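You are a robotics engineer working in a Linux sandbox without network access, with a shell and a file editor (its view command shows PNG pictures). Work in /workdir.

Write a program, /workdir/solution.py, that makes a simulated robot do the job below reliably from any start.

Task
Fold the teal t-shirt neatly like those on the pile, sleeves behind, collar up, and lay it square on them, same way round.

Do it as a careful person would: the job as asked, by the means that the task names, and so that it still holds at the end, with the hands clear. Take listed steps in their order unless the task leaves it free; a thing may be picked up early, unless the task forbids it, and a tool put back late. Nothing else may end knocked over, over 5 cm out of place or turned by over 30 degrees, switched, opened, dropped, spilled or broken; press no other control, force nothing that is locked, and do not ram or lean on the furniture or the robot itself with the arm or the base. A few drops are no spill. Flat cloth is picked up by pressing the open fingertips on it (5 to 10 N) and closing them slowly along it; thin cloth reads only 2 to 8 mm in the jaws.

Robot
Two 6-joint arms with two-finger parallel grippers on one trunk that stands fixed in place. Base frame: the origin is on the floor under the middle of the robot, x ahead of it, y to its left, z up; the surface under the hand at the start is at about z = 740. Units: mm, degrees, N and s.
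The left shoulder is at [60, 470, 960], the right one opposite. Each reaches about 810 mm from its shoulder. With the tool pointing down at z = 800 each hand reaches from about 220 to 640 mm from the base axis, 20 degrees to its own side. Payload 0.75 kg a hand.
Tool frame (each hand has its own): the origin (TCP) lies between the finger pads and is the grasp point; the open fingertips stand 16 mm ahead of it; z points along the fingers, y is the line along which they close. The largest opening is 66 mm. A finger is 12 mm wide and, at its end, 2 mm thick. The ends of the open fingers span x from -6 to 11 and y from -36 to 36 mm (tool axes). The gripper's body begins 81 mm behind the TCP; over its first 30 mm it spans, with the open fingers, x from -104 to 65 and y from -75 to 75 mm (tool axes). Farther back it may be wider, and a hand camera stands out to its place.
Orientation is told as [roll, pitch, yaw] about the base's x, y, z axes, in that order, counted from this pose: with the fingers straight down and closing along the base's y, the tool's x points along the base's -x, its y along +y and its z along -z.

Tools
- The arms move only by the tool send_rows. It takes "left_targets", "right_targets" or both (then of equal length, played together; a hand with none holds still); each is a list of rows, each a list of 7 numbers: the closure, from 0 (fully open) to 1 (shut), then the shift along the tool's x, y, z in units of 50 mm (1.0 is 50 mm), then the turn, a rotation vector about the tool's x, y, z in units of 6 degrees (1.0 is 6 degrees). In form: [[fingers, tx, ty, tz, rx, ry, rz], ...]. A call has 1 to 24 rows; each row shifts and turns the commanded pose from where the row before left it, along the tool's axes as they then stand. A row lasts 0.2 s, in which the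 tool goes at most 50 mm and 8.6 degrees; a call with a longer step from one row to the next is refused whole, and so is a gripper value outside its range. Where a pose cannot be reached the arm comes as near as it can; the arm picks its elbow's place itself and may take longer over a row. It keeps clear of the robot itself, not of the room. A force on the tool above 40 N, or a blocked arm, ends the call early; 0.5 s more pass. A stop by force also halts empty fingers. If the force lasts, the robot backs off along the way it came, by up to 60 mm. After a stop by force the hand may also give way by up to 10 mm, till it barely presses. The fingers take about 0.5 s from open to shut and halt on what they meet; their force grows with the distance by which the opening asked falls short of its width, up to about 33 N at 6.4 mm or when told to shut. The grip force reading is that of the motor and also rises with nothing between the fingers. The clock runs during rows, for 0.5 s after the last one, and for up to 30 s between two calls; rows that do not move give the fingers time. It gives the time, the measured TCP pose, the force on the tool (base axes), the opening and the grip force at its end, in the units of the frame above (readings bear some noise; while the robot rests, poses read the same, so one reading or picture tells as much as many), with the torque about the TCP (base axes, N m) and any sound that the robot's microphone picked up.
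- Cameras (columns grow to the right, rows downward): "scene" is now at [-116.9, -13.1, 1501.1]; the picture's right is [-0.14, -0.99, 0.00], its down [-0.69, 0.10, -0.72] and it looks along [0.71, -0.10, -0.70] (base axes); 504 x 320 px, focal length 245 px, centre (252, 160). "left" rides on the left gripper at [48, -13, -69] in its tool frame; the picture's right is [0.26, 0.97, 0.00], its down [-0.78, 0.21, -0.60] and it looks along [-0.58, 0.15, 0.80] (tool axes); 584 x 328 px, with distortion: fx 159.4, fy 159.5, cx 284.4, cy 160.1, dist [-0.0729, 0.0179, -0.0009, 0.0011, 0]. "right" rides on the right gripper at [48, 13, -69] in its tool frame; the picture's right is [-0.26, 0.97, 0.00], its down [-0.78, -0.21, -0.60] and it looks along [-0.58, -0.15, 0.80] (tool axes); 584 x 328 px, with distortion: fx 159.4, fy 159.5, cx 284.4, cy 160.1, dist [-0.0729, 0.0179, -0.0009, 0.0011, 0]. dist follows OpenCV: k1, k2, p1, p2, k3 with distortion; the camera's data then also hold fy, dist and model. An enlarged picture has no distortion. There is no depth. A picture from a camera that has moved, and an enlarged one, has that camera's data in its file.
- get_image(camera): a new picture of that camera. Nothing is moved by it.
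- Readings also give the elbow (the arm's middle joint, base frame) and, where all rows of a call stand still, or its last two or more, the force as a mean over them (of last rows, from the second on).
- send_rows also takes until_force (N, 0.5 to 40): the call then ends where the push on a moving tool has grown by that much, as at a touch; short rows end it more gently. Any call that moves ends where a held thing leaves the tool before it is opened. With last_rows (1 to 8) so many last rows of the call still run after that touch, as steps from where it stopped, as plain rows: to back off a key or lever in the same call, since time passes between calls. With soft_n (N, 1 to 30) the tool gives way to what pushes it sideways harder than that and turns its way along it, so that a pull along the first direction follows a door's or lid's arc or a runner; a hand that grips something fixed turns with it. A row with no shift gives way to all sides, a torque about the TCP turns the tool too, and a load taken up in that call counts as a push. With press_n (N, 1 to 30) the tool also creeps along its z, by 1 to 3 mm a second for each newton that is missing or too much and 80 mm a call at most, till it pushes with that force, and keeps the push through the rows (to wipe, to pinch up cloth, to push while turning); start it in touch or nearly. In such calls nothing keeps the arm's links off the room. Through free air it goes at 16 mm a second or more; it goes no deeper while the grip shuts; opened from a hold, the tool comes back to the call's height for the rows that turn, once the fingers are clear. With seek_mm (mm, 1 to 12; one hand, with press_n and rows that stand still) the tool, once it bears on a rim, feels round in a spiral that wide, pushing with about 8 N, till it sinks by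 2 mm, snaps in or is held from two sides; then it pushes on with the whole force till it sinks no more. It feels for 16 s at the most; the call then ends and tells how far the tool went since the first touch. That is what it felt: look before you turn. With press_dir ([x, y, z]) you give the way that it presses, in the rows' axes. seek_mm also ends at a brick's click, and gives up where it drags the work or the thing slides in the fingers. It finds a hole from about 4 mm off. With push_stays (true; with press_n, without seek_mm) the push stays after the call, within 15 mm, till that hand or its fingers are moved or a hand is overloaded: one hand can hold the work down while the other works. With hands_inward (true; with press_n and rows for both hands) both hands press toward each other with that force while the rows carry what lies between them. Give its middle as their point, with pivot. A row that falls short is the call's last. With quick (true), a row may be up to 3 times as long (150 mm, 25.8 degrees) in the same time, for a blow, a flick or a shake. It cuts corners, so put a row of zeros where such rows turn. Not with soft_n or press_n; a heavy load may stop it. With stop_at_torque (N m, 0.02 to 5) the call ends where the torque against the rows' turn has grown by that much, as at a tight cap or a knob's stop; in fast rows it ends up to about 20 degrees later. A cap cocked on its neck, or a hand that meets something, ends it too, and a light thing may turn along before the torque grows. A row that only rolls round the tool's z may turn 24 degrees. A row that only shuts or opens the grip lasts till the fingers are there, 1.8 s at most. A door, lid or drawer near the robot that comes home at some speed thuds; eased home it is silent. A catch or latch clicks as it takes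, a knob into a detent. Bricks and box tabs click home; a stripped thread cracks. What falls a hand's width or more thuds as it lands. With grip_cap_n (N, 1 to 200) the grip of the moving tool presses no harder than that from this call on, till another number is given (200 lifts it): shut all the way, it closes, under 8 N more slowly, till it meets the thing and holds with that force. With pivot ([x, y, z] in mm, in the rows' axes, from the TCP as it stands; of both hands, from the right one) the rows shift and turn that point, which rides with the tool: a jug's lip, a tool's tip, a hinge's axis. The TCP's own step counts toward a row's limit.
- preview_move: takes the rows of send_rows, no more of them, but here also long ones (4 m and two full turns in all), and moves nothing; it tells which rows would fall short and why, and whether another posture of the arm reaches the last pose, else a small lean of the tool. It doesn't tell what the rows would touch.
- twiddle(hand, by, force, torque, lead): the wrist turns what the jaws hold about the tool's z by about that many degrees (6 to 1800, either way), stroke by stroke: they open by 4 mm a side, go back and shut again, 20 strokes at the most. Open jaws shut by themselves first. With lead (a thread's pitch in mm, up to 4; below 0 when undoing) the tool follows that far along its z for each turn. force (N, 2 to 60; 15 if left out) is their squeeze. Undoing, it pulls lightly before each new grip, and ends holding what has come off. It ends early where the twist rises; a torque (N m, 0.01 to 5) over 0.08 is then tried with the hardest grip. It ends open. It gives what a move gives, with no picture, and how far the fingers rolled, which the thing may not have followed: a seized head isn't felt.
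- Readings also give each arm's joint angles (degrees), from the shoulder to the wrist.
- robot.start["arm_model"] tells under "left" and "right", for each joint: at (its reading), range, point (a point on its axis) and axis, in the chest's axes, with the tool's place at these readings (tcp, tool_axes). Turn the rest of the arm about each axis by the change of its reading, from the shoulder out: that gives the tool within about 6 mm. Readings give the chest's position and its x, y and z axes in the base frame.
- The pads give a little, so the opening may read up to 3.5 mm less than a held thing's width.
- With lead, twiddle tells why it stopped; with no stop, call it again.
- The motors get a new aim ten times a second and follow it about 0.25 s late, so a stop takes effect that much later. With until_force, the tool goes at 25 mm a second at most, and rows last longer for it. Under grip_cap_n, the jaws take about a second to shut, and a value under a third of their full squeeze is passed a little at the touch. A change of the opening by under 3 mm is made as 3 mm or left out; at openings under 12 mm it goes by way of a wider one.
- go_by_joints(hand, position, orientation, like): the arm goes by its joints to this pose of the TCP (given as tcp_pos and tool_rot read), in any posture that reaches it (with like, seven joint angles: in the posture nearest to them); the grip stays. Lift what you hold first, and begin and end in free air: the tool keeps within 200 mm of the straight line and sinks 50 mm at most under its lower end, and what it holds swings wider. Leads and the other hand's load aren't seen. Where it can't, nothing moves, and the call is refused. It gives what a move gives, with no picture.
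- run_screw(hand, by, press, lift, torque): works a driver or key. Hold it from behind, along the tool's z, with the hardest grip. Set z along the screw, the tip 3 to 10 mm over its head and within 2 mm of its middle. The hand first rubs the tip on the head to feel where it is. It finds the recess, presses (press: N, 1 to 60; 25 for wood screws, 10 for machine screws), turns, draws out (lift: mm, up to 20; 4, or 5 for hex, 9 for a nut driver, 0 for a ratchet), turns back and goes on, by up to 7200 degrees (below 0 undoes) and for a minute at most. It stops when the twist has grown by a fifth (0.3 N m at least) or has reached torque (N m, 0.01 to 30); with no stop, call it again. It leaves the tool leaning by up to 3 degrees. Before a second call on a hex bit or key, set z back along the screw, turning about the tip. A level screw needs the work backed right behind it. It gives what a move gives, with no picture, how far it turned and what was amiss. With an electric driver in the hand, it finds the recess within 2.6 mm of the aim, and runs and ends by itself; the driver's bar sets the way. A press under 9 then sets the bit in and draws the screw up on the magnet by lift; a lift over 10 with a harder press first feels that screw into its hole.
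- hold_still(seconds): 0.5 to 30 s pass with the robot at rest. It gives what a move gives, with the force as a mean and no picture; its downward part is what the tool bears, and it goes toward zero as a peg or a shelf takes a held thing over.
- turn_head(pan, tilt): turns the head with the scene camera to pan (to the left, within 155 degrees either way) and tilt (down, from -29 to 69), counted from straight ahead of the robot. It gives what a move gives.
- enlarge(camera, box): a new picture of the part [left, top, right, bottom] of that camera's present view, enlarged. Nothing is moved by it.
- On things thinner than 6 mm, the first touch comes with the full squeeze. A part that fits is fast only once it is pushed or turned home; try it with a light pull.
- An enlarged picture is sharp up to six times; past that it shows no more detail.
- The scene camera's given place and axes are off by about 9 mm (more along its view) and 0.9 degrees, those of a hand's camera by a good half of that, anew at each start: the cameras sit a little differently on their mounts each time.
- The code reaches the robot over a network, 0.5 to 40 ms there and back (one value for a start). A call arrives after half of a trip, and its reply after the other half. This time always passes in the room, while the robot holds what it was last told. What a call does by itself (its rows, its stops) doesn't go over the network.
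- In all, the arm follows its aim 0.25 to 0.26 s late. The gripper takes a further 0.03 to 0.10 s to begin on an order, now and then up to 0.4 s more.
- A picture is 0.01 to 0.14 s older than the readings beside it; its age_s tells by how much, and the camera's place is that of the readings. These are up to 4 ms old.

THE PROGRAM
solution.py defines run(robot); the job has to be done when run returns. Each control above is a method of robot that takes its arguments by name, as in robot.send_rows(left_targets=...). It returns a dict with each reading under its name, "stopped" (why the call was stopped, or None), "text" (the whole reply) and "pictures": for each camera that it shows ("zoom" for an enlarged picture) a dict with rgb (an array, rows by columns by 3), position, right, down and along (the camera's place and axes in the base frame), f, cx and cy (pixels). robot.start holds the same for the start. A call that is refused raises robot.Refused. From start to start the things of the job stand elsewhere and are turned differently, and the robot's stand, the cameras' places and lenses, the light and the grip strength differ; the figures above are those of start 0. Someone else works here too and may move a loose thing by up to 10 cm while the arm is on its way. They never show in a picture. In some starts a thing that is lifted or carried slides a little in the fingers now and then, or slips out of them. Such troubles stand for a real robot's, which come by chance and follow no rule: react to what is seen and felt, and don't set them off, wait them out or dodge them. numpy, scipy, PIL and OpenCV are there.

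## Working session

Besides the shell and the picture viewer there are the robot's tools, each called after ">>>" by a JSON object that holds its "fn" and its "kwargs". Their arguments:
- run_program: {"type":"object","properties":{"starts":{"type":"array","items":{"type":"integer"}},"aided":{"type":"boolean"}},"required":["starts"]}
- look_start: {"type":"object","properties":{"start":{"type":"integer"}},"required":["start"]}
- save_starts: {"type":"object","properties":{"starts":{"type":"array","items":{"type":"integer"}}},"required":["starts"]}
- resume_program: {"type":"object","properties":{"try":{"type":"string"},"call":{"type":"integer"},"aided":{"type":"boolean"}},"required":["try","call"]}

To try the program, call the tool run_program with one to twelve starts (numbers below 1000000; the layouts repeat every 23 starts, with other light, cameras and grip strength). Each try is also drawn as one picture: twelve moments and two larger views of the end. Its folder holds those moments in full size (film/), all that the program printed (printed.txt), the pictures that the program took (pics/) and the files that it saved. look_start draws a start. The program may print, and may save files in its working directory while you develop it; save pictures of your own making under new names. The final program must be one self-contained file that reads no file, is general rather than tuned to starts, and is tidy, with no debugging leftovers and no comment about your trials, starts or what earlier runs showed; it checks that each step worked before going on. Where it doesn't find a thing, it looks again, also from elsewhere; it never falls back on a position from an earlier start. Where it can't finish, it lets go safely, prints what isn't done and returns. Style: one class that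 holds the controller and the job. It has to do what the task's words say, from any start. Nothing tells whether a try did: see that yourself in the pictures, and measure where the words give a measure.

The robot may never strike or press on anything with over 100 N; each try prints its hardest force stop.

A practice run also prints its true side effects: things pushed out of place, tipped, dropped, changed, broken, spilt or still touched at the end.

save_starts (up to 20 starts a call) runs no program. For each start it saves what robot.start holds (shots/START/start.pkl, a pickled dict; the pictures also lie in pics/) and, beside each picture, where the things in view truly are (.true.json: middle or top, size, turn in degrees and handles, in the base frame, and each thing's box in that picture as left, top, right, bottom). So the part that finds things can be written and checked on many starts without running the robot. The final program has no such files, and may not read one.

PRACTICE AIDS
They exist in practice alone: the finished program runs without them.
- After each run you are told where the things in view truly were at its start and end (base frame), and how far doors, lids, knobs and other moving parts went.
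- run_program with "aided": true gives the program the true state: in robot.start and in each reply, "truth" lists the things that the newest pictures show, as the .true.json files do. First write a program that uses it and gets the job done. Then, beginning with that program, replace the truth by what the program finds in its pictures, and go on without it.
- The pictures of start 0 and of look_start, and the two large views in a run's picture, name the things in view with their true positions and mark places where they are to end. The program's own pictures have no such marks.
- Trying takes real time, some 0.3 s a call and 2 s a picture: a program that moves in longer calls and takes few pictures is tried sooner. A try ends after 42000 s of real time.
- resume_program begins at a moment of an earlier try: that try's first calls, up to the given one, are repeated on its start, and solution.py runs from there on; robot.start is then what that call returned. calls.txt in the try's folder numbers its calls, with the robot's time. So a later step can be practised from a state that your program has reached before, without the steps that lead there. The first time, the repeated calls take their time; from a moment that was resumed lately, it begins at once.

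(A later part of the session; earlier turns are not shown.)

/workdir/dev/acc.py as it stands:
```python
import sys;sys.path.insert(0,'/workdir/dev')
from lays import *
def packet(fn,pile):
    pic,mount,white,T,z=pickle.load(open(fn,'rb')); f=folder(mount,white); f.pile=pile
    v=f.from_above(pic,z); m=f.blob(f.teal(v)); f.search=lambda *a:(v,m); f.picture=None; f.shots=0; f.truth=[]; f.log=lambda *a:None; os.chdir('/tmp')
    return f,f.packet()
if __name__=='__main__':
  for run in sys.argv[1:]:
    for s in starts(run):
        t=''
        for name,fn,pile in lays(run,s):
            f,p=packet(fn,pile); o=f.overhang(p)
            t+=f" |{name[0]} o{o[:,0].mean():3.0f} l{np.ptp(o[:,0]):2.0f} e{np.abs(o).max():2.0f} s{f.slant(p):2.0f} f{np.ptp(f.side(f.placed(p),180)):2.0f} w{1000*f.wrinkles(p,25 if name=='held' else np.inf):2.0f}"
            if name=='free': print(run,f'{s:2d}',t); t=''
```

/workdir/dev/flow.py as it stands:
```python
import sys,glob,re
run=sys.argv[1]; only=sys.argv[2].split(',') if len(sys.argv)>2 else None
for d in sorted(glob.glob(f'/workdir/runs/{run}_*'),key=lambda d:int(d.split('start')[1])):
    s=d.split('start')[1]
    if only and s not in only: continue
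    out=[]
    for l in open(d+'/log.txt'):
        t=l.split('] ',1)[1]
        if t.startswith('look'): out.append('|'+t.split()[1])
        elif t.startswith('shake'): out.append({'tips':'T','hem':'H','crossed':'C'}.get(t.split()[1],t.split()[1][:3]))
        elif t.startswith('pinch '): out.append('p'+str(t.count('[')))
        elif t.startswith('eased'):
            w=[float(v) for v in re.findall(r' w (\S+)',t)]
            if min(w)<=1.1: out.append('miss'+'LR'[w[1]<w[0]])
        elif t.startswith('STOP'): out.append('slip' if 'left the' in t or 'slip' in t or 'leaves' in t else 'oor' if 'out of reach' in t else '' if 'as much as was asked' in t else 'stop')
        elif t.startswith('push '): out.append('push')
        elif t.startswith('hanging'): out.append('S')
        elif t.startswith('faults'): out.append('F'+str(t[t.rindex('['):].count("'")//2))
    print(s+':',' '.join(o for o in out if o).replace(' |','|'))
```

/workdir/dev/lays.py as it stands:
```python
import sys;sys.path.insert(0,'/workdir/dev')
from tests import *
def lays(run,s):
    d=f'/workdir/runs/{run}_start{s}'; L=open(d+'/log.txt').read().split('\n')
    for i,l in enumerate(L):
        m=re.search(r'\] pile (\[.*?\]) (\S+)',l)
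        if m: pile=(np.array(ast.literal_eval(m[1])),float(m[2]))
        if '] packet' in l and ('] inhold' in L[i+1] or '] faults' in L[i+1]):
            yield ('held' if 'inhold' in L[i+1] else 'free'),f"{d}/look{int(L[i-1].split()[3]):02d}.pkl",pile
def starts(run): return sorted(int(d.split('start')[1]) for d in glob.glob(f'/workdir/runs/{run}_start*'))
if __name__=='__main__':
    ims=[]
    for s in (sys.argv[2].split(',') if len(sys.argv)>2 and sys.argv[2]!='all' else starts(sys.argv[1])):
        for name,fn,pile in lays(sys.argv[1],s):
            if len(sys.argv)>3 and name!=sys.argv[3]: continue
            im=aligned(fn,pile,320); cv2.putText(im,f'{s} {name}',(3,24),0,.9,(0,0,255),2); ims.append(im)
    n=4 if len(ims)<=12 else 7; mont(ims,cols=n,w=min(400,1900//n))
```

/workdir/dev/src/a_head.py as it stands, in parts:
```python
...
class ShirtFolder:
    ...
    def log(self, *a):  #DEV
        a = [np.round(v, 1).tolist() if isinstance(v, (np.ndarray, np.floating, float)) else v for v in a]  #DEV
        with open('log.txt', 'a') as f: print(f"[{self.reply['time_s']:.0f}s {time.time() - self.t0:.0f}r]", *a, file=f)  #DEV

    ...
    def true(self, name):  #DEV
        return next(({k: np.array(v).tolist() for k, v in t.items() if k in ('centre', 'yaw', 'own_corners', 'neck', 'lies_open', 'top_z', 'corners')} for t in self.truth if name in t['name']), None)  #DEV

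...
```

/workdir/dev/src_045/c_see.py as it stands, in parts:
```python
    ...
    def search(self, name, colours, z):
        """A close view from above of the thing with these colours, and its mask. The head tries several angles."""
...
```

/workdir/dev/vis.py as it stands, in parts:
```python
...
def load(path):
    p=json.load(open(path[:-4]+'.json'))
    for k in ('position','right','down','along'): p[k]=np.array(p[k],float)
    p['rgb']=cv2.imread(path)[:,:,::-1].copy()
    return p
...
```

>>> {"fn": "run_program", "kwargs": {"starts": [184,186,187,188,191,192,194,195,197,198,199,204]}}

```text
start 184: the program ran to its end; ended at 188 s after 134 calls; force stops 0; side effects: none; picture: runs/046_start184/film.png
truly, at the start (base frame, mm): teal crew t-shirt middle [446.0, 159.0, 768.0], its own corners (two of the hem, then the upper outer ends) [[381.0, 168.0, 742.0], [421.0, 85.0, 742.0], [455.0, 63.0, 741.0], [391.0, 234.0, 741.0]], the middle of its top edge [547.0, 152.0, 742.0], 21% lying open; folded red crew t-shirt middle [342.0, -359.0, 771.0], turned -90.0 degrees
truly, at the end (base frame, mm): teal crew t-shirt middle [353.0, -357.0, 793.0], its own corners (two of the hem, then the upper outer ends) [[447.0, -340.0, 783.0], [437.0, -374.0, 783.0], [358.0, -306.0, 783.0], [395.0, -401.0, 791.0]], the middle of its top edge [472.0, -362.0, 782.0], 28% lying open; folded red crew t-shirt middle [359.0, -361.0, 771.0], turned -91.0 degrees; folded blue crew t-shirt middle [371.0, -368.0, 750.0], turned -94.0 degrees

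start 186: the program ran to its end; ended at 147 s after 99 calls; force stops 0; side effects: none; picture: runs/046_start186/film.png
truly, at the start (base frame, mm): teal crew t-shirt middle [351.0, 133.0, 768.0], its own corners (two of the hem, then the upper outer ends) [[290.0, 159.0, 742.0], [308.0, 68.0, 742.0], [335.0, 38.0, 741.0], [317.0, 220.0, 741.0]], the middle of its top edge [447.0, 101.0, 742.0], 20% lying open; folded red crew t-shirt middle [332.0, -241.0, 771.0], turned -121.0 degrees; folded blue crew t-shirt middle [335.0, -249.0, 750.0], turned -124.0 degrees
truly, at the end (base frame, mm): teal crew t-shirt middle [326.0, -244.0, 792.0], its own corners (two of the hem, then the upper outer ends) [[429.0, -274.0, 792.0], [386.0, -323.0, 783.0], [362.0, -226.0, 783.0], [331.0, -304.0, 792.0]], the middle of its top edge [427.0, -296.0, 792.0], 29% lying open

start 187: the program ran to its end; ended at 190 s after 132 calls; force stops 0; side effects: none; picture: runs/046_start187/film.png
truly, at the start (base frame, mm): teal crew t-shirt middle [345.0, 20.0, 768.0], its own corners (two of the hem, then the upper outer ends) [[280.0, 32.0, 742.0], [317.0, -52.0, 742.0], [350.0, -76.0, 741.0], [293.0, 98.0, 741.0]], the middle of its top edge [446.0, 10.0, 742.0], 21% lying open; folded red crew t-shirt middle [407.0, -271.0, 771.0], turned -69.0 degrees; folded blue crew t-shirt middle [420.0, -273.0, 750.0], turned -72.0 degrees
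truly, at the end (base frame, mm): teal crew t-shirt middle [400.0, -275.0, 792.0], its own corners (two of the hem, then the upper outer ends) [[490.0, -187.0, 783.0], [462.0, -244.0, 783.0], [371.0, -233.0, 782.0], [463.0, -292.0, 791.0]], the middle of its top edge [505.0, -231.0, 787.0], 28% lying open

start 188: the program ran to its end; ended at 187 s after 133 calls; force stops 0; side effects: none; picture: runs/046_start188/film.png
truly, at the start (base frame, mm): teal crew t-shirt middle [335.0, 49.0, 768.0], its own corners (two of the hem, then the upper outer ends) [[272.0, 66.0, 742.0], [301.0, -21.0, 742.0], [332.0, -48.0, 741.0], [290.0, 131.0, 741.0]], the middle of its top edge [435.0, 30.0, 742.0], 21% lying open; folded red crew t-shirt middle [453.0, -315.0, 771.0], turned -110.0 degrees; folded blue crew t-shirt middle [458.0, -323.0, 750.0], turned -113.0 degrees
truly, at the end (base frame, mm): teal crew t-shirt middle [422.0, -325.0, 792.0], its own corners (two of the hem, then the upper outer ends) [[541.0, -313.0, 783.0], [508.0, -381.0, 783.0], [461.0, -290.0, 783.0], [447.0, -371.0, 791.0]], the middle of its top edge [527.0, -364.0, 789.0], 28% lying open; folded red crew t-shirt middle [432.0, -330.0, 771.0], turned -112.0 degrees

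start 191: the program ran to its end; ended at 150 s after 101 calls; force stops 0; side effects: none; picture: runs/046_start191/film.png
truly, at the start (base frame, mm): teal crew t-shirt middle [454.0, 164.0, 768.0], its own corners (two of the hem, then the upper outer ends) [[394.0, 190.0, 742.0], [410.0, 100.0, 742.0], [436.0, 69.0, 741.0], [422.0, 251.0, 741.0]], the middle of its top edge [550.0, 129.0, 742.0], 21% lying open; folded red crew t-shirt middle [369.0, -194.0, 771.0], turned -104.0 degrees; folded blue crew t-shirt middle [377.0, -206.0, 750.0], turned -106.0 degrees
truly, at the end (base frame, mm): teal crew t-shirt middle [362.0, -187.0, 793.0], its own corners (two of the hem, then the upper outer ends) [[481.0, -186.0, 783.0], [453.0, -224.0, 783.0], [384.0, -144.0, 783.0], [379.0, -237.0, 791.0]], the middle of its top edge [465.0, -218.0, 789.0], 28% lying open

start 192: the program ran to its end; ended at 191 s after 138 calls; force stops 0; side effects: none; picture: runs/046_start192/film.png
truly, at the start (base frame, mm): teal crew t-shirt middle [411.0, 115.0, 768.0], its own corners (two of the hem, then the upper outer ends) [[346.0, 117.0, 742.0], [395.0, 39.0, 742.0], [431.0, 20.0, 741.0], [349.0, 184.0, 741.0]], the middle of its top edge [513.0, 119.0, 742.0], 20% lying open; folded red crew t-shirt middle [430.0, -385.0, 771.0], turned -101.0 degrees; folded blue crew t-shirt middle [438.0, -399.0, 750.0], turned -104.0 degrees
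truly, at the end (base frame, mm): teal crew t-shirt middle [432.0, -394.0, 792.0], its own corners (two of the hem, then the upper outer ends) [[527.0, -400.0, 783.0], [510.0, -464.0, 783.0], [434.0, -367.0, 783.0], [490.0, -441.0, 783.0]], the middle of its top edge [544.0, -414.0, 783.0], 29% lying open; folded red crew t-shirt middle [438.0, -409.0, 771.0], turned -102.0 degrees; folded blue crew t-shirt middle [455.0, -395.0, 750.0], turned -104.0 degrees

start 194: the program ran to its end; ended at 232 s after 172 calls; force stops 0; side effects: crew pile was pushed out of place; picture: runs/046_start194/film.png
truly, at the start (base frame, mm): teal crew t-shirt middle [557.0, 186.0, 768.0], its own corners (two of the hem, then the upper outer ends) [[498.0, 214.0, 742.0], [511.0, 123.0, 742.0], [537.0, 91.0, 741.0], [527.0, 274.0, 741.0]], the middle of its top edge [652.0, 149.0, 742.0], 21% lying open; folded red crew t-shirt middle [542.0, -304.0, 771.0], turned -103.0 degrees; folded blue crew t-shirt middle [550.0, -317.0, 750.0], turned -105.0 degrees
truly, at the end (base frame, mm): teal crew t-shirt middle [403.0, 108.0, 743.0], its own corners (two of the hem, then the upper outer ends) [[551.0, 40.0, 743.0], [260.0, 27.0, 709.0], [252.0, 91.0, 647.0], [559.0, 93.0, 741.0]], the middle of its top edge [406.0, 6.0, 742.0], 44% lying open; yellow wide-footed mug middle [3.0, 737.0, 772.0], turned 30.0 degrees
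Not done: the pile cannot be brought within reach of both hands
Not done: the pile is not back in its place

start 195: the program ran to its end; ended at 149 s after 101 calls; force stops 0; side effects: none; picture: runs/046_start195/film.png
truly, at the start (base frame, mm): teal crew t-shirt middle [396.0, 158.0, 768.0], its own corners (two of the hem, then the upper outer ends) [[336.0, 185.0, 742.0], [351.0, 95.0, 742.0], [377.0, 63.0, 741.0], [365.0, 246.0, 741.0]], the middle of its top edge [491.0, 122.0, 742.0], 20% lying open; folded red crew t-shirt middle [431.0, -178.0, 771.0], turned -102.0 degrees; folded blue crew t-shirt middle [439.0, -191.0, 750.0], turned -104.0 degrees
truly, at the end (base frame, mm): teal crew t-shirt middle [429.0, -174.0, 797.0], its own corners (two of the hem, then the upper outer ends) [[521.0, -160.0, 783.0], [512.0, -203.0, 792.0], [468.0, -128.0, 783.0], [467.0, -201.0, 807.0]], the middle of its top edge [529.0, -200.0, 789.0], 27% lying open

start 197: the program ran to its end; ended at 191 s after 135 calls; force stops 0; side effects: none; picture: runs/046_start197/film.png
truly, at the start (base frame, mm): teal crew t-shirt middle [439.0, 66.0, 768.0], its own corners (two of the hem, then the upper outer ends) [[384.0, 102.0, 742.0], [385.0, 10.0, 742.0], [406.0, -25.0, 741.0], [422.0, 158.0, 741.0]], the middle of its top edge [528.0, 16.0, 742.0], 20% lying open; folded red crew t-shirt middle [450.0, -357.0, 771.0], turned -115.0 degrees; folded blue crew t-shirt middle [455.0, -363.0, 750.0], turned -117.0 degrees
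truly, at the end (base frame, mm): teal crew t-shirt middle [447.0, -369.0, 792.0], its own corners (two of the hem, then the upper outer ends) [[555.0, -368.0, 783.0], [524.0, -451.0, 783.0], [478.0, -357.0, 783.0], [478.0, -402.0, 787.0]], the middle of its top edge [552.0, -397.0, 787.0], 30% lying open; folded red crew t-shirt middle [438.0, -378.0, 771.0], turned -113.0 degrees; folded blue crew t-shirt middle [456.0, -362.0, 750.0], turned -116.0 degrees

start 198: the program ran to its end; ended at 150 s after 102 calls; force stops 0; side effects: none; picture: runs/046_start198/film.png
truly, at the start (base frame, mm): teal crew t-shirt middle [368.0, 125.0, 768.0], its own corners (two of the hem, then the upper outer ends) [[313.0, 161.0, 742.0], [314.0, 70.0, 742.0], [335.0, 34.0, 741.0], [351.0, 217.0, 741.0]], the middle of its top edge [457.0, 75.0, 742.0], 20% lying open; folded red crew t-shirt middle [355.0, -246.0, 771.0], turned -119.0 degrees; folded blue crew t-shirt middle [359.0, -253.0, 750.0], turned -121.0 degrees
truly, at the end (base frame, mm): teal crew t-shirt middle [350.0, -249.0, 793.0], its own corners (two of the hem, then the upper outer ends) [[446.0, -295.0, 783.0], [409.0, -342.0, 783.0], [356.0, -236.0, 788.0], [354.0, -293.0, 790.0]], the middle of its top edge [444.0, -306.0, 791.0], 30% lying open

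start 199: the program ran to its end; ended at 195 s after 131 calls; force stops 0; side effects: none; picture: runs/046_start199/film.png
truly, at the start (base frame, mm): teal crew t-shirt middle [349.0, 147.0, 768.0], its own corners (two of the hem, then the upper outer ends) [[284.0, 142.0, 742.0], [340.0, 70.0, 742.0], [378.0, 54.0, 741.0], [280.0, 209.0, 741.0]], the middle of its top edge [450.0, 161.0, 742.0], 21% lying open; folded red crew t-shirt middle [420.0, -285.0, 771.0], turned -60.0 degrees; folded blue crew t-shirt middle [432.0, -290.0, 750.0], turned -63.0 degrees
truly, at the end (base frame, mm): teal crew t-shirt middle [411.0, -277.0, 793.0], its own corners (two of the hem, then the upper outer ends) [[471.0, -215.0, 783.0], [478.0, -261.0, 793.0], [417.0, -232.0, 782.0], [465.0, -288.0, 794.0]], the middle of its top edge [515.0, -209.0, 782.0], 31% lying open

start 204: the program ran to its end; ended at 226 s after 162 calls; force stops 0; side effects: none; picture: runs/046_start204/film.png
truly, at the start (base frame, mm): teal crew t-shirt middle [550.0, 114.0, 768.0], its own corners (two of the hem, then the upper outer ends) [[491.0, 141.0, 742.0], [505.0, 51.0, 742.0], [530.0, 19.0, 741.0], [520.0, 202.0, 741.0]], the middle of its top edge [645.0, 77.0, 742.0], 21% lying open; folded red crew t-shirt middle [531.0, -339.0, 771.0], turned -111.0 degrees; folded blue crew t-shirt middle [537.0, -347.0, 750.0], turned -113.0 degrees
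truly, at the end (base frame, mm): teal crew t-shirt middle [529.0, -340.0, 793.0], its own corners (two of the hem, then the upper outer ends) [[650.0, -331.0, 783.0], [632.0, -361.0, 783.0], [574.0, -278.0, 782.0], [529.0, -390.0, 795.0]], the middle of its top edge [631.0, -380.0, 797.0], 26% lying open
```

```bash
cd /workdir; cp -r dev/src dev/src_046; python3 dev/flow.py 046; python3 dev/acc.py 046; grep -E '\] (push|pile|pressed|repress|STOP|look|table|mount|near)' runs/046_start194/log.txt | sed -e 's/| l .*| r/| r/' | cut -c1-200 | tail -80
```

```text
184: |1 T p2|2 H p2|3 p2 oor|4 push|5 p2 S|6|7 F0 push|8
186: |1 T p2|2 H p2|3 p2 oor|4 p2 S|5|6 F0
187: |1 T p2|2 H p2|3 p2 oor|4 push|5 p2 S|6 oor|7 F0 push|8
188: |1 T p2|2 H p2|3 p2 oor|4 push|5 p2 S|6|7 F0 push|8
191: |1 T p2|2 H p2|3 p2 oor|4 p2 S|5|6 F0
192: |1 T p2|2 H p2|3 p2 oor|4 push|5 p2 S|6|7 F0 push|8
194: |1 p1 missR|2 T p2|3 H p2|4 p2 oor|5 push|6 push push push push push push
195: |1 T p2|2 H p2|3 p2 oor|4 p2 S|5|6 F0
197: |1 T p2|2 H p2|3 p2 oor|4 push|5 p2 S|6|7 F0 push|8
198: |1 T p2|2 H p2|3 p2 oor|4 p2 S|5|6 F0
199: |1 T p2|2 H p2|3 p2 oor|4 push|5 p2 S|6|7 F0 push|8
204: |1 T p2|2 H p2|3 p2 oor|4 push push|5 p2 S|6|7|8 F0 push|9 push|10
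046 184  |h o  2 l 4 e 8 s 2 f 0 w22 |f o -0 l 9 e 7 s 2 f 0 w19
046 186  |h o 10 l 5 e13 s 0 f 0 w17 |f o  3 l 7 e 8 s 0 f 0 w16
046 187  |h o -3 l 4 e17 s 4 f 9 w16 |f o -1 l 8 e 5 s 3 f12 w15
046 188  |h o -5 l10 e12 s-0 f 0 w19 |f o -3 l 7 e 7 s 0 f 0 w17
046 191  |h o  2 l 3 e 7 s-2 f 8 w23 |f o -3 l 6 e 6 s-1 f 7 w24
046 192  |h o -5 l10 e10 s 2 f 0 w18 |f o -1 l 7 e13 s 1 f 1 w20
046 195  |h o  5 l 2 e11 s-1 f 0 w15 |f o  1 l13 e 8 s-2 f 0 w15
046 197  |h o 13 l 2 e14 s 1 f 0 w15 |f o 12 l 6 e22 s 1 f 0 w13
046 198  |h o  7 l 1 e13 s-3 f 5 w18 |f o  7 l 2 e14 s-3 f 5 w18
046 199  |h o -2 l 9 e 8 s 1 f 0 w13 |f o -2 l11 e 7 s 1 f 0 w14
046 204  |h o 19 l 5 e21 s-3 f 2 w26 |h o 10 l 2 e13 s-0 f 0 w28 |f o 10 l 0 e10 s 0 f 0 w24
[6s 6r] table 232.0 900.0 -507.0 595.0 [164.0, 160.0, 157.0]
[12s 13r] mount [-0.8, -0.5, -1.8, 2.6, -3.0, 25.6] res [0.6, 1.9, -0.9, 0.2, 0.9, -1.5, -1.4, 1.3, 1.3, -3.3]
[17s 19r] pile [517.6, -289.0] -13.7 [212.6, 172.9] None None
[17s 20r] look 1 area 33922 print 286 None
[17s 22r] pile [517.8, -290.5] -12.1 [214.3, 171.5] None None
[23s 48r] near | r [301, -638, 1029] err [1, 2, -5] F [1, 0, 2] w 0.0 g 24
[24s 72r] pressed | r [301, -638, 1029] err [1, 2, -5] F [2, 0, 1] w 0.0 g 24
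[36s 244r] look 2 area 33351 print 4 None
[36s 246r] pile [517.8, -291.3] -11.3 [215.3, 170.8] None None
[42s 260r] near | r [422, 60, 743] err [-3, -4, -9] F [-4, -6, 5] w 45.9 g 0
[43s 278r] pressed | r [425, 63, 743] err [-2, -3, 2] F [-5, -6, 6] w 45.9 g 0
[56s 440r] STOP stopped in row 11 (left hand): the force on the tool changed by as much as was asked; the commanded pose now l []
[68s 584r] look 3 area 98953 print 765 None
[68s 586r] pile [517.6, -289.0] -13.7 [212.6, 172.9] None None
[74s 596r] near | r [306, -5, 740] err [-1, -7, -7] F [-2, -3, 1] w 45.9 g 0
[75s 620r] pressed | r [307, -2, 738] err [0, -4, 2] F [-3, -5, 9] w 45.5 g 0
[96s 891r] look 4 area 133008 print 5071 None
[101s 901r] near | r [448, -74, 741] err [0, -3, -6] F [0, 0, 1] w 46.2 g 0
[102s 923r] pressed | r [449, -73, 740] err [1, -2, 2] F [-2, -4, 10] w 45.9 g 0
[108s 1067r] STOP stopped in row 2 (right hand): the force on the tool changed by as much as was asked; the commanded pose now l []
[119s 1309r] STOP  ['left hand out of reach, approached as far as the arm can: row 4 (row 4: joint 6 at its end (1 is at the shoulder); short by 4.0 mm and 1.0 degrees)']
[125s 1317r] look 5 area 71924 print 5245 None
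[125s 1319r] pile [517.8, -291.3] -11.3 [215.3, 170.8] None None
[125s 1319r] push [537.0, -387.6] [549.1, -232.3] 79.9 97.3 [499.3, -136.3] 7.3
[130s 1323r] near | r [526, -425, 744] err [-7, -2, -7] F [-2, 0, 1] w 65.9 g 0
[131s 1324r] pressed | r [527, -425, 742] err [-7, -5, 2] F [-5, -2, 6] w 65.5 g 0
[132s 1327r] pushing | r [538, -379, 742] err [-8, -6, 0] F [-4, 0, 1] w 65.9 g 0
[134s 1331r] pushing | r [548, -336, 742] err [-6, -7, -1] F [-4, 0, 2] w 65.9 g 0
[136s 1335r] pushing | r [550, -292, 741] err [-6, -7, -1] F [-3, -1, 2] w 65.9 g 0
[138s 1339r] pushing | r [550, -249, 741] err [-6, -7, 0] F [-3, -1, 1] w 65.9 g 0
[139s 1341r] pushing | r [549, -227, 741] err [-5, -7, 0] F [-4, -2, 2] w 65.9 g 0
[140s 1342r] pushing | r [550, -227, 741] err [-4, -7, 0] F [0, -1, 2] w 65.9 g 0
[140s 1342r] pushed | r [550, -227, 741] err [-4, -7, 0] F [0, -1, 2] w 65.9 g 0
[145s 1349r] pile [550.2, -123.2] 4.2 [215.6, 173.3] None None
[150s 1356r] look 6 area 71982 print 5254 None
[150s 1356r] push [556.9, -214.4] [556.9, -214.4] 94.2 94.2 [549.4, -113.2] 4.2
[155s 1360r] near | r [554, -255, 742] err [-10, -4, -9] F [-3, -1, 1] w 65.9 g 0
[156s 1361r] pressed | r [556, -254, 741] err [-8, -8, 2] F [-8, -4, 6] w 65.1 g 0
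[158s 1363r] pushing | r [558, -212, 741] err [-6, -10, 0] F [-4, -3, 2] w 65.9 g 0
[158s 1365r] pushing | r [558, -210, 741] err [-5, -11, 0] F [-2, -1, 1] w 65.9 g 0
[158s 1365r] pushed | r [558, -210, 741] err [-5, -11, 0] F [-2, -1, 1] w 65.9 g 0
[164s 1372r] pile [550.5, -106.0] 0.0 [213.0, 174.0] None None
[164s 1373r] push [550.5, -197.5] [550.5, -197.5] 90.0 90.0 [550.5, -96.0] 0.0
[168s 1376r] near | r [546, -238, 742] err [-7, -6, -9] F [-4, 0, 1] w 65.9 g 0
[170s 1377r] pressed | r [548, -237, 741] err [-6, -9, 2] F [-9, -5, 8] w 65.1 g 0
[171s 1388r] pushing | r [551, -194, 741] err [-5, -11, 0] F [-3, -2, 0] w 65.9 g 0
[172s 1397r] pushing | r [552, -193, 742] err [-4, -11, 0] F [-1, -2, 1] w 65.9 g 0
[172s 1397r] pushed | r [552, -193, 742] err [-4, -11, 0] F [-1, -2, 1] w 65.9 g 0
[177s 1403r] pile [552.4, -93.9] -1.8 [216.4, 172.9] None None
[177s 1403r] push [549.5, -185.3] [549.5, -185.3] 88.2 88.2 [552.7, -83.9] -1.8
[182s 1407r] near | r [546, -225, 747] err [-1, -1, -5] F [1, 1, 1] w 65.9 g 0
[184s 1409r] pressed | r [546, -225, 741] err [-1, -4, 2] F [-2, -2, 7] w 65.5 g 0
[186s 1414r] pushing | r [549, -188, 741] err [-1, -12, 0] F [-4, -3, 3] w 65.9 g 0
[186s 1428r] pushing | r [548, -178, 742] err [-3, -9, 0] F [-4, -2, 2] w 65.9 g 0
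[186s 1428r] pushed | r [548, -178, 742] err [-3, -9, 0] F [-4, -2, 2] w 65.9 g 0
[191s 1440r] pile [554.0, -79.7] -4.0 [215.8, 173.1] None None
[191s 1440r] push [547.7, -171.0] [547.7, -171.0] 86.0 86.0 [554.7, -69.7] -4.0
[196s 1444r] near | r [542, -211, 743] err [-3, -5, -9] F [-2, -2, 1] w 65.9 g 0
[197s 1445r] pressed | r [543, -211, 742] err [-3, -8, 2] F [-7, -4, 8] w 65.5 g 0
[199s 1455r] pushing | r [550, -172, 742] err [-1, -14, 0] F [-5, -5, 4] w 65.9 g 0
[200s 1468r] pushing | r [549, -169, 742] err [0, -17, 0] F [-4, -5, 2] w 65.9 g 0
[200s 1468r] pushed | r [549, -169, 742] err [0, -17, 0] F [-4, -5, 2] w 65.9 g 0
[205s 1490r] pile [554.5, -69.0] -9.2 [213.7, 175.7] None None
[205s 1490r] push [539.9, -159.3] [539.9, -159.3] 80.8 80.8 [556.1, -59.1] -9.2
[210s 1494r] near | r [529, -199, 742] err [-7, -7, -9] F [-4, -2, 2] w 65.9 g 0
[211s 1496r] pressed | r [530, -198, 742] err [-6, -9, 2] F [-4, -3, 4] w 65.5 g 0
[212s 1510r] pushing | r [544, -161, 742] err [-3, -16, 0] F [-5, -6, 4] w 65.9 g 0
[213s 1528r] pushing | r [545, -160, 742] err [1, -20, 0] F [0, -3, 1] w 65.9 g 0
[213s 1528r] pushed | r [545, -160, 742] err [1, -20, 0] F [0, -3, 1] w 65.9 g 0
[218s 1550r] pile [555.4, -60.8] -12.1 [213.1, 176.2] None None
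[218s 1550r] push [536.1, -150.3] [536.1, -150.3] 77.9 77.9 [557.5, -51.0] -12.1
[223s 1554r] near | r [525, -192, 743] err [-5, -9, -9] F [-4, -1, 1] w 65.9 g 0
[224s 1555r] pressed | r [527, -191, 742] err [-4, -11, 2] F [-7, -5, 8] w 65.5 g 0
[226s 1567r] pushing | r [539, -151, 743] err [-2, -16, 0] F [-4, -3, 1] w 65.9 g 0
[226s 1581r] pushing | r [539, -148, 743] err [-1, -17, 0] F [-3, -5, 2] w 65.9 g 0
[226s 1581r] pushed | r [539, -148, 743] err [-1, -17, 0] F [-3, -5, 2] w 65.9 g 0
[232s 1597r] pile [557.7, -52.9] -15.2 [213.4, 177.1] None None
```

View /workdir/runs/046_start194/film.png

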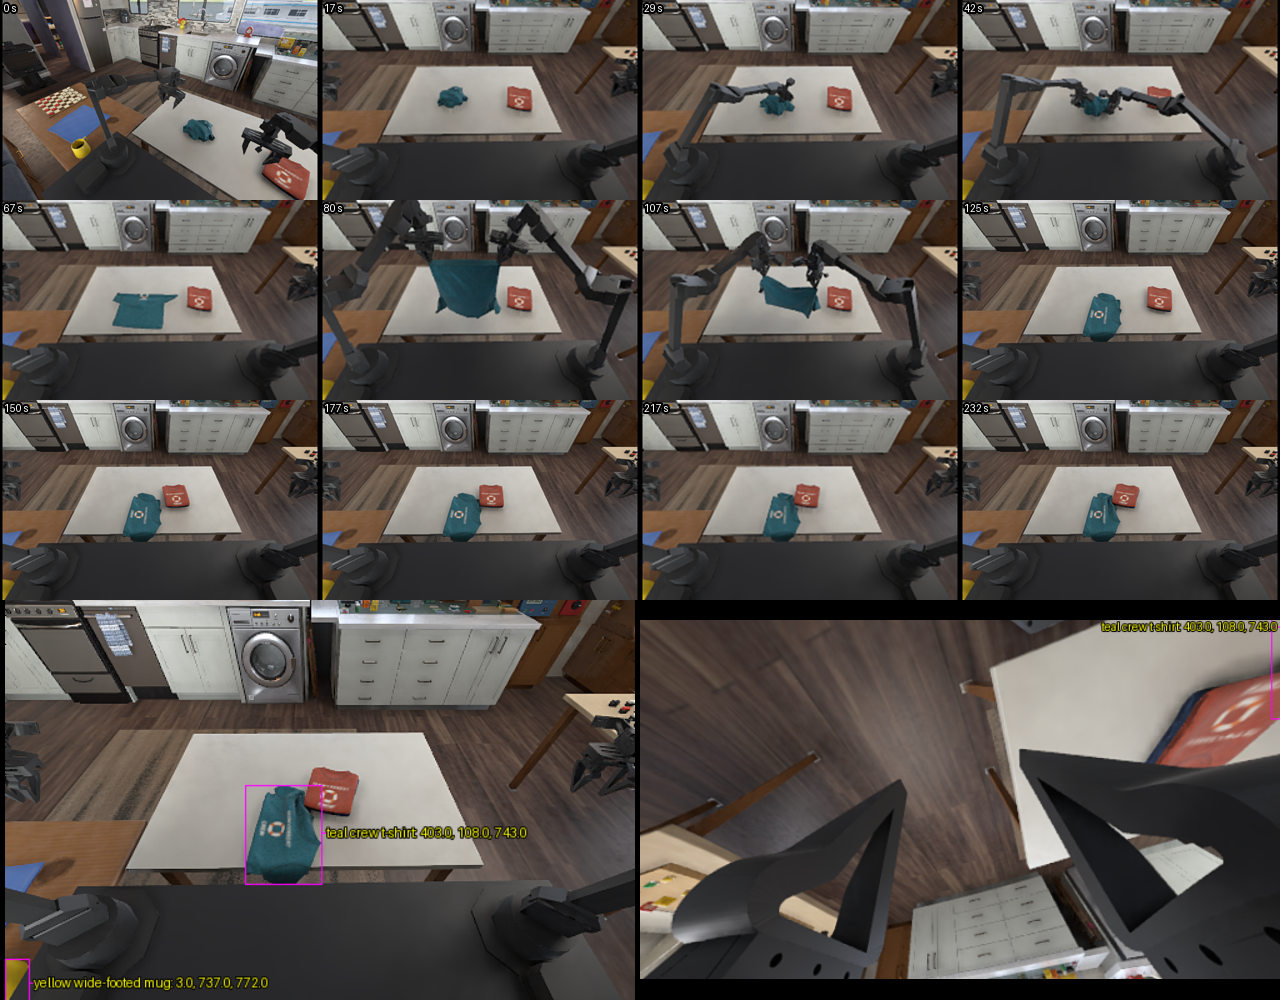

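```bash
cd /workdir && python3 - <<'E'
import re,glob,ast,json,numpy as np
T={20:(531,-339)}
for s in range(20):
    t=json.load(open(glob.glob(f'shots/{s}/pics/*scene.true.json')[0]))
    if isinstance(t,dict): t=t.get('things',t)
    T[s]=[x['centre'][:2] for x in t if 'red crew' in x['name']][0]
for run in ('039','041','043','044','045','046'):
    for d in sorted(glob.glob(f'runs/{run}_start*')):
        s=int(d.split('start')[1]); L=open(d+'/log.txt').read().split('\n')
        m=re.search(r'pile (\[.*?\]) (\S+) (\[.*?\])',L[2])
        print(run,f'{s:3d} L{s%23:2d}',L[0].split()[3],'err',(np.array(ast.literal_eval(m[1]))-T[s%23]).round() if s%23 in T else None,m[3],L[1][L[1].index('mount')+6:].replace(', ',' '))
E
ls runs/046_start194/pics | head -30; cat runs/046_start194/pics/$(ls runs/046_start194/pics | grep scene.json | sed -n 2p)
```

```text
039  20 L20 222.0 err [-5.  1.] [221.0, 176.8] [0.1 0.1 -0.3 -1.6 0.2 6.0] res [-0.2 -1.0 0.8 -0.3 1.7 0.2 -2.0 0.3 2.1 0.1 -4.0 0.6]
039  21 L21 222.0 err None [221.2, 179.4] [0.1 -0.5 -0.1 3.3 -0.0 11.6] res [-0.1 -0.1 -2.1 0.3 1.5 -0.2 -0.8 -0.3 1.6 0.3 0.4 -0.1]
039  22 L22 222.0 err None [220.7, 177.2] [0.1 0.4 -0.8 -1.6 0.2 6.6] res [-0.0 -1.1 0.2 -0.1 1.2 -0.7 -1.7 0.1 2.2 0.7 -2.8 1.0]
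039  23 L 0 222.0 err [-2.  1.] [220.1, 177.3] [-0.1 -1.0 0.6 3.2 -0.5 -0.2] res [-0.4 0.4 0.0 -0.7 0.1 0.2 -0.3 -0.5 0.8 -0.0 0.5 0.4]
039  35 L12 222.0 err [-0. -3.] [219.4, 178.3] [0.3 0.8 -1.1 -1.1 1.0 10.9] res [-1.3 -1.4 -1.0 0.9 2.7 -0.4 -1.4 0.0 5.2 1.7 -1.8 -0.6]
039  36 L13 222.0 err [-5.  0.] [223.4, 178.3] [-0.5 -0.1 -0.1 -0.1 -2.3 4.4] res [1.9 0.2 -1.1 -0.0 0.3 -0.4 -0.2 -0.1 -1.7 -0.5 0.9 0.3]
039  37 L14 225.0 err [-2.  5.] [219.6, 179.9] [0.4 1.0 -0.3 -6.6 1.5 4.8] res [1.8 -0.1 1.3 -0.1 1.7 -0.2 -1.5 0.2 -2.1 -0.5 -2.9 1.1]
039  38 L15 232.0 err [0. 2.] [218.6, 176.6] [0.5 -0.7 -0.3 1.7 2.3 -15.8] res [-1.1 -0.2 2.4 0.1 -0.4 -0.4 1.1 -0.1 -0.2 0.3 -0.8 0.9]
039  39 L16 225.0 err [0. 0.] [220.3, 178.9] [0.6 -0.4 -0.6 3.2 2.1 6.3] res [-0.9 -1.1 -1.3 0.3 1.8 -0.4 -0.7 0.0 3.5 1.3 -0.5 0.4]
039  40 L17 233.0 err [-2.  1.] [219.5, 177.5] [0.5 0.4 -0.1 -1.5 2.6 -7.0] res [-2.0 -0.2 1.3 0.0 -0.4 -0.1 0.4 -0.2 0.9 0.2 -0.8 0.9]
039  41 L18 222.0 err [-3.  2.] [218.8, 175.8] [-0.2 -0.7 -0.7 3.4 -0.9 -9.9] res [-3.2 -0.4 3.1 -1.3 -0.1 -0.5 -1.5 14.0 1.1 -0.3 1.3 -0.9]
039  42 L19 222.0 err [-3. -2.] [222.6, 177.5] [-0.4 -0.2 0.3 0.4 -1.9 3.5] res [1.9 0.6 -1.4 -0.1 -0.0 0.2 -0.1 -0.2 -1.5 -0.5 1.3 -0.5]
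041  47 L 1 222.0 err [-3.  0.] [221.4, 178.5] [0.1 -0.0 -0.3 0.8 0.3 2.5] res [-0.0 0.1 -1.0 0.5 0.4 -0.3 -0.3 0.3 0.5 -0.4 0.5 -0.1]
041  48 L 2 225.0 err [-2.  2.] [219.2, 180.2] [0.6 -0.0 0.5 -0.2 2.5 -7.8] res [0.4 -0.3 -1.7 1.0 1.2 -0.2 -2.3 0.2 2.2 0.1]
041  49 L 3 222.0 err [-2. -2.] [220.6, 178.6] [-0.4 -0.4 0.2 1.0 -2.0 7.6] res [1.5 -0.0 -0.7 0.3 0.7 0.0 -0.8 -0.5 -0.1 0.8 -0.2 -1.1]
041  50 L 4 226.0 err [-4.  1.] [221.0, 176.5] [0.2 0.3 -0.3 -1.4 1.5 -9.8] res [-1.8 -0.3 1.6 0.0 -0.4 -0.3 0.5 -0.1 0.2 0.1 -0.7 0.9]
041  51 L 5 227.0 err [-3.  0.] [222.0, 178.3] [0.7 -0.5 0.2 0.7 2.6 -3.4] res [1.1 0.9 0.7 0.3 -1.3 0.3 0.7 0.1 -4.0 -0.6 1.6 -0.3]
041  52 L 6 225.0 err [-8. 10.] [218.4, 175.2] [0.6 0.1 0.0 1.0 2.0 -3.4] res [-2.3 9.5 -2.2 2.2 5.5 -4.0 -1.7 -0.2 5.2 -1.6]
041  53 L 7 222.0 err [-3.  0.] [221.2, 177.9] [-0.1 -0.1 -0.2 0.5 -0.8 12.2] res [0.2 -0.4 -0.7 0.0 1.4 -0.0 -1.1 0.2 1.5 0.3 -1.2 -0.3]
041  54 L 8 227.0 err [-5.  9.] [218.7, 175.2] [0.3 0.4 -0.3 -0.9 1.7 -7.0] res [-0.2 2.1 -1.4 13.5 -1.9 -0.3 4.7 -1.8 -2.2 -2.1 2.6 -0.5]
041  55 L 9 222.0 err [-3.  0.] [220.8, 176.9] [0.4 -1.3 1.4 1.6 1.2 14.5] res [-0.1 0.2 0.3 -0.8 2.1 1.0 -1.5 -0.5 2.2 0.5 -2.6 -0.1]
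041  56 L10 270.0 err [-6.  2.] [221.4, 177.1] [0.8 -0.6 0.0 0.7 2.3 2.5] res [1.3 0.2 1.1 -0.6 0.2 -0.3 -3.7 1.3 0.2 -0.1]
041  57 L11 222.0 err [-4.  3.] [218.1, 177.8] [0.1 0.9 0.4 -2.2 0.6 -5.0] res [-2.2 0.1 1.5 -0.7 -0.4 -0.1 -0.0 -0.2 1.8 0.8 -1.5 0.2]
041  58 L12 222.0 err [ 0. -1.] [218.2, 177.1] [-0.3 -0.8 -0.6 4.1 -0.9 -3.9] res [-4.0 -1.4 0.8 0.5 0.5 -0.3 0.3 -0.1 4.0 1.6 -0.8 -0.5]
043  69 L 0 231.0 err [-2.  2.] [219.6, 177.3] [0.6 -0.5 0.2 2.1 2.5 -4.9] res [-1.3 0.3 0.9 -0.2 -0.2 0.1 0.3 -0.1 0.2 0.1 0.6 0.5]
043  73 L 4 222.0 err [-5. -0.] [221.1, 177.7] [-0.2 0.5 -0.3 -1.3 -1.1 14.1] res [0.5 -0.6 -1.0 -0.1 0.9 -0.4 -1.1 -0.1 1.6 0.1 -1.2 0.8]
043  74 L 5 222.0 err [-1.  5.] [221.0, 176.1] [-0.2 -0.4 -0.1 0.3 -0.6 -13.8] res [0.1 0.1 3.1 -0.0 -0.6 0.1 0.4 0.0 -3.9 -0.5 0.5 0.2]
043  75 L 6 222.0 err [-4.  2.] [221.4, 179.0] [-0.3 0.3 -0.8 -0.6 -2.1 18.1] res [2.4 0.4 -7.8 14.1 0.1 -0.2 0.6 -1.6 -1.9 -1.1 1.9 -1.1]
043  77 L 8 222.0 err [-6.  4.] [221.4, 176.4] [-0.3 0.8 -0.5 -2.5 -1.4 6.3] res [2.7 1.9 -3.9 14.2 -0.5 -0.6 1.2 -1.7 -1.6 -2.7 0.6 -0.6]
043  78 L 9 236.0 err [-2. -1.] [220.3, 176.1] [1.1 0.4 -0.2 -2.4 2.6 6.6] res [-0.3 -0.5 0.6 0.1 1.7 0.0 -1.7 -0.1 1.7 0.5 -3.6 0.5]
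043  79 L10 258.0 err [-8.  1.] [220.6, 177.3] [0.2 0.0 -0.3 -2.0 0.4 5.3] res [0.4 -0.2 1.4 -1.0 1.3 -0.6 -3.0 0.9 1.5 -0.4 -3.8 1.4]
043  81 L12 222.0 err [-2. -2.] [221.0, 177.7] [-0.4 0.1 0.9 1.0 -1.9 23.9] res [-1.2 -0.3 -1.4 -0.3 3.0 0.2 -1.3 -1.0 6.3 2.4 -1.1 -1.1]
043  82 L13 222.0 err [-6.  2.] [221.4, 180.2] [0.4 0.3 -0.3 -1.0 1.3 25.8] res [2.3 0.6 -2.0 0.9 0.2 -0.4 -0.5 0.0 -1.0 -0.9 0.8 0.1]
043  85 L16 223.0 err [0. 2.] [218.8, 177.6] [0.1 0.1 -0.3 0.2 0.8 -11.8] res [-2.5 -1.1 1.1 -0.2 -0.6 -0.3 0.7 0.0 1.0 1.2 -0.1 0.4]
043  87 L18 227.0 err [-3. -1.] [219.7, 178.5] [0.5 -0.2 -0.3 1.7 1.9 2.7] res [-0.9 -0.1 -1.2 0.2 0.8 0.2 -0.1 0.1 1.9 -0.3 -0.0 0.4]
043  88 L19 222.0 err [-6. -2.] [223.0, 178.0] [-0.8 0.1 -0.4 0.1 -2.2 -19.7] res [-0.9 0.4 1.9 0.7 -1.3 -0.7 2.5 0.6 -2.8 -1.7 0.6 -0.1]
044 100 L 8 222.0 err [-4.  2.] [221.8, 177.9] [0.1 -0.6 0.9 0.7 0.5 -2.0] res [1.9 2.0 1.1 -0.3 -1.2 0.0 0.5 -0.3 -2.4 -1.5 0.2 0.5]
044 102 L10 277.0 err [-8.  4.] [218.1, 175.7] [0.8 0.1 0.3 -2.8 2.1 3.8] res [1.9 -0.3 2.4 -1.0 1.3 -0.6 -3.7 0.0 -0.3 1.1 -3.9 1.4]
044 104 L12 222.0 err [ 1. -1.] [218.9, 177.5] [-0.7 -0.3 -0.1 2.5 -2.0 -2.6] res [-4.5 -1.6 0.3 -0.2 0.8 -0.2 0.4 -0.7 7.6 2.9 -1.5 -0.2]
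044 105 L13 223.0 err [-4.  2.] [223.4, 177.4] [0.6 -0.3 0.4 0.8 2.0 6.5] res [0.8 0.1 -0.2 -0.4 2.3 0.3 -1.2 -0.6 -0.9 0.2 -0.2 0.9]
044 112 L20 227.0 err [-4. -1.] [221.7, 177.0] [1.1 0.7 -1.1 -2.5 3.0 13.8] res [-0.7 0.8 1.3 -0.6 1.6 -0.1 -4.3 0.7]
044 120 L 5 222.0 err [-3. -1.] [221.6, 179.4] [-0.5 -0.2 0.4 -0.1 -1.9 -1.9] res [1.4 0.9 0.1 0.1 -1.0 -0.0 0.7 -0.5 -4.1 -0.5 1.4 -0.3]
044 123 L 8 222.0 err [-2.  4.] [221.6, 176.7] [-0.3 -0.1 -0.9 -1.0 -0.8 -15.6] res [0.8 0.6 3.2 0.5 -1.6 -0.8 1.2 0.4 -4.1 -2.2 -0.3 0.8]
044 128 L13 239.0 err [-6.  9.] [218.3, 175.9] [0.7 -0.3 -0.7 3.1 3.0 -16.9] res [-4.1 0.7 -0.6 9.0 -0.3 -0.2 2.4 -2.0 0.0 -0.3 2.6 -0.5]
044  92 L 0 222.0 err [-2.  1.] [221.4, 177.3] [0.2 0.5 0.1 -1.8 0.6 5.0] res [0.4 0.0 -0.7 -0.4 1.1 -0.0 -0.8 0.2 0.1 -0.1 -0.4 0.4]
044  96 L 4 222.0 err [-4.  0.] [219.8, 176.8] [0.3 0.3 0.4 -1.1 1.4 2.2] res [-0.2 0.4 -0.4 0.2 0.5 -0.1 -0.4 -1.1 1.0 0.5 -0.9 0.4]
044  97 L 5 245.0 err [-2.  0.] [217.0, 182.0] [1.1 0.4 -0.1 -2.0 3.5 -12.6] res [0.6 0.4 -2.0 0.1 1.2 0.2 -3.5 -0.0 2.1 0.2]
044  98 L 6 222.0 err [-1. -2.] [221.0, 181.8] [-0.1 0.2 -0.8 -0.8 -0.5 1.4] res [1.2 -0.4 -1.0 0.6 -0.4 -0.1 0.1 0.3 -1.8 -0.9 1.6 0.3]
045 135 L20 224.0 err [-8.  7.] [216.6, 173.6] [0.2 0.8 -0.7 -0.9 0.4 3.1] res [-0.8 0.5 -1.9 6.0 0.5 -0.0 1.5 -2.7 1.3 -0.4 -1.0 -0.6]
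045 143 L 5 231.0 err [-3.  0.] [221.0, 178.1] [0.6 0.2 0.1 -1.4 2.6 -8.7] res [0.9 0.3 -1.0 0.7 1.0 -0.2 -4.1 -0.2 1.3 0.1]
045 144 L 6 223.0 err [-2.  0.] [221.6, 179.2] [0.4 -0.1 0.4 -0.2 1.5 -0.8] res [1.2 0.6 -0.1 -0.1 -0.9 0.4 0.5 -0.3 -2.5 -0.4 1.3 0.2]
045 146 L 8 229.0 err [-5.  8.] [217.8, 176.7] [0.3 0.2 -0.6 0.1 1.6 -7.8] res [-0.6 1.2 -1.2 13.7 -1.8 -0.6 4.2 -1.8 -1.4 -0.9 2.7 -0.5]
045 147 L 9 222.0 err [-3. -1.] [219.8, 176.7] [0.2 -0.5 0.0 0.9 0.5 13.3] res [-0.0 -0.4 0.4 -0.1 2.1 0.3 -1.7 -0.2 2.3 0.7 -3.3 -0.1]
045 148 L10 269.0 err [-6.  4.] [219.6, 176.1] [0.7 0.3 -1.0 -3.0 2.4 0.4] res [0.3 -0.2 3.7 -0.4 0.7 -0.4 -2.7 1.1 0.7 -1.2 -3.7 1.9]
045 151 L13 222.0 err [-4.  2.] [221.8, 178.1] [-0.0 0.1 -0.6 -0.9 -0.3 5.2] res [1.0 -0.4 -0.9 0.8 1.3 -0.0 -0.1 -0.3 -1.2 -0.6 -0.3 0.5]
045 154 L16 222.0 err [0. 0.] [220.7, 178.8] [-0.2 -0.0 -0.4 0.7 -1.1 6.3] res [-0.1 -1.1 -0.8 0.1 1.0 -0.2 -1.0 -0.2 2.3 0.7 -0.9 0.3]
045 155 L17 222.0 err [-6.  3.] [218.9, 176.0] [-0.1 -0.2 -0.1 3.2 -0.7 5.4] res [-1.1 0.5 -10.6 4.0 1.3 -0.1 0.9 -2.6 2.6 0.1 0.4 -1.1]
045 157 L19 222.0 err [-4. -2.] [222.6, 179.2] [0.3 0.0 -0.2 0.4 0.9 19.2] res [1.3 0.3 -2.6 0.3 0.6 -0.1 -0.7 0.4 -0.2 -0.5 1.3 -0.2]
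045 158 L20 222.0 err [-5.  2.] [221.3, 176.5] [-0.0 0.7 0.1 -3.8 -0.1 4.0] res [-0.5 -0.2 0.9 -0.6 1.5 0.1 -2.5 -0.2 2.1 -0.0 -3.2 0.8]
045 169 L 8 222.0 err [-4.  2.] [222.3, 178.2] [0.1 -0.1 0.1 -0.4 0.8 -4.0] res [0.8 1.6 1.0 0.0 -1.0 -0.3 0.7 0.4 -2.5 -1.9 0.5 0.5]
046 184 L 0 222.0 err [0. 2.] [218.1, 177.0] [0.1 -0.1 -0.5 0.6 0.7 -8.7] res [-1.1 -0.1 1.4 0.3 -0.6 -0.2 0.6 0.1 -0.1 -0.7 0.0 0.7]
046 186 L 2 222.0 err [-2.  2.] [220.4, 180.0] [-0.9 -0.3 -0.2 1.3 -2.8 1.1] res [0.7 -0.1 -0.8 0.4 0.2 -0.4 0.3 -0.3 -1.1 -0.1 1.0 -0.1]
046 187 L 3 227.0 err [-1. -1.] [220.2, 177.3] [0.5 0.0 0.0 -0.5 2.2 -5.2] res [-0.4 -0.4 1.3 0.4 -1.0 0.1 0.6 -0.3 -0.2 1.5 -0.4 -0.7]
046 188 L 4 222.0 err [-8.  3.] [219.4, 176.9] [-0.1 -0.2 0.6 1.1 -0.3 -0.2] res [-1.0 1.0 -0.0 2.4 0.6 0.7 0.0 -3.1 1.2 -0.1 -0.5 -1.3]
046 191 L 7 223.0 err [-2.  1.] [220.5, 177.6] [0.4 -0.2 0.4 0.3 1.6 1.0] res [-0.2 0.4 0.6 -0.2 0.6 0.2 -0.3 -0.1 0.7 0.4 -1.5 -0.3]
046 192 L 8 222.0 err [-3.  4.] [221.0, 177.1] [0.3 0.1 -0.6 -0.1 1.3 0.8] res [1.4 1.2 -1.8 2.4 -0.6 -0.4 2.0 -0.4 -2.3 -2.4 1.1 0.0]
046 194 L10 232.0 err [-24.  15.] [212.6, 172.9] [-0.8 -0.5 -1.8 2.6 -3.0 25.6] res [0.6 1.9 -0.9 0.2 0.9 -1.5 -1.4 1.3 1.3 -3.3]
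046 195 L11 222.0 err [-4.  1.] [221.8, 178.1] [0.4 -0.0 0.1 0.4 1.4 11.2] res [0.1 -0.3 1.3 0.1 -1.9 -0.5 2.6 0.7 -1.9 0.3]
046 197 L13 222.0 err [-5.  1.] [220.3, 180.1] [0.4 0.2 -0.1 -1.3 1.5 13.4] res [2.8 0.1 -1.3 -0.0 0.5 -0.1 -0.6 0.1 -1.5 -0.5 0.3 0.9]
046 198 L14 230.0 err [-2.  6.] [218.5, 179.8] [1.1 -0.2 -0.4 -0.7 2.7 7.7] res [2.9 0.2 1.2 -0.4 0.0 0.1 -1.7 -0.7 -2.1 1.5]
046 199 L15 222.0 err [-6.  8.] [217.1, 175.6] [-0.3 0.3 -1.2 -0.0 -1.6 -0.8] res [-1.8 0.4 1.9 0.2 0.1 -1.1 -13.6 23.4 2.9 -0.8 0.6 -3.0]
046 204 L20 222.0 err [-10.  10.] [217.8, 173.4] [0.3 -0.5 0.4 3.9 0.8 9.5] res [-1.1 1.5 -6.7 3.0 1.5 0.8 1.9 -3.9 2.0 0.1 -0.2 -1.9]
000_left.json
000_left.png
000_right.json
000_right.png
000_scene.json
000_scene.png
006_scene.json
006_scene.png
008_zoom.json
008_zoom.png
009_zoom.json
009_zoom.png
011_zoom.json
011_zoom.png
012_zoom.json
012_zoom.png
015_zoom.json
015_zoom.png
016_zoom.json
016_zoom.png
021_scene.json
021_scene.png
022_zoom.json
022_zoom.png
023_scene.json
023_scene.png
024_zoom.json
024_zoom.png
025_scene.json
025_scene.png
{"position": [-121.9, 0.1, 1492.2], "right": [0.0016, -1.0, 0.0], "down": [-0.767, -0.0012, -0.6416], "along": [0.6416, 0.001, -0.767], "f": 212.3, "cx": 252.0, "cy": 160.0, "age_s": 0.028}
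```

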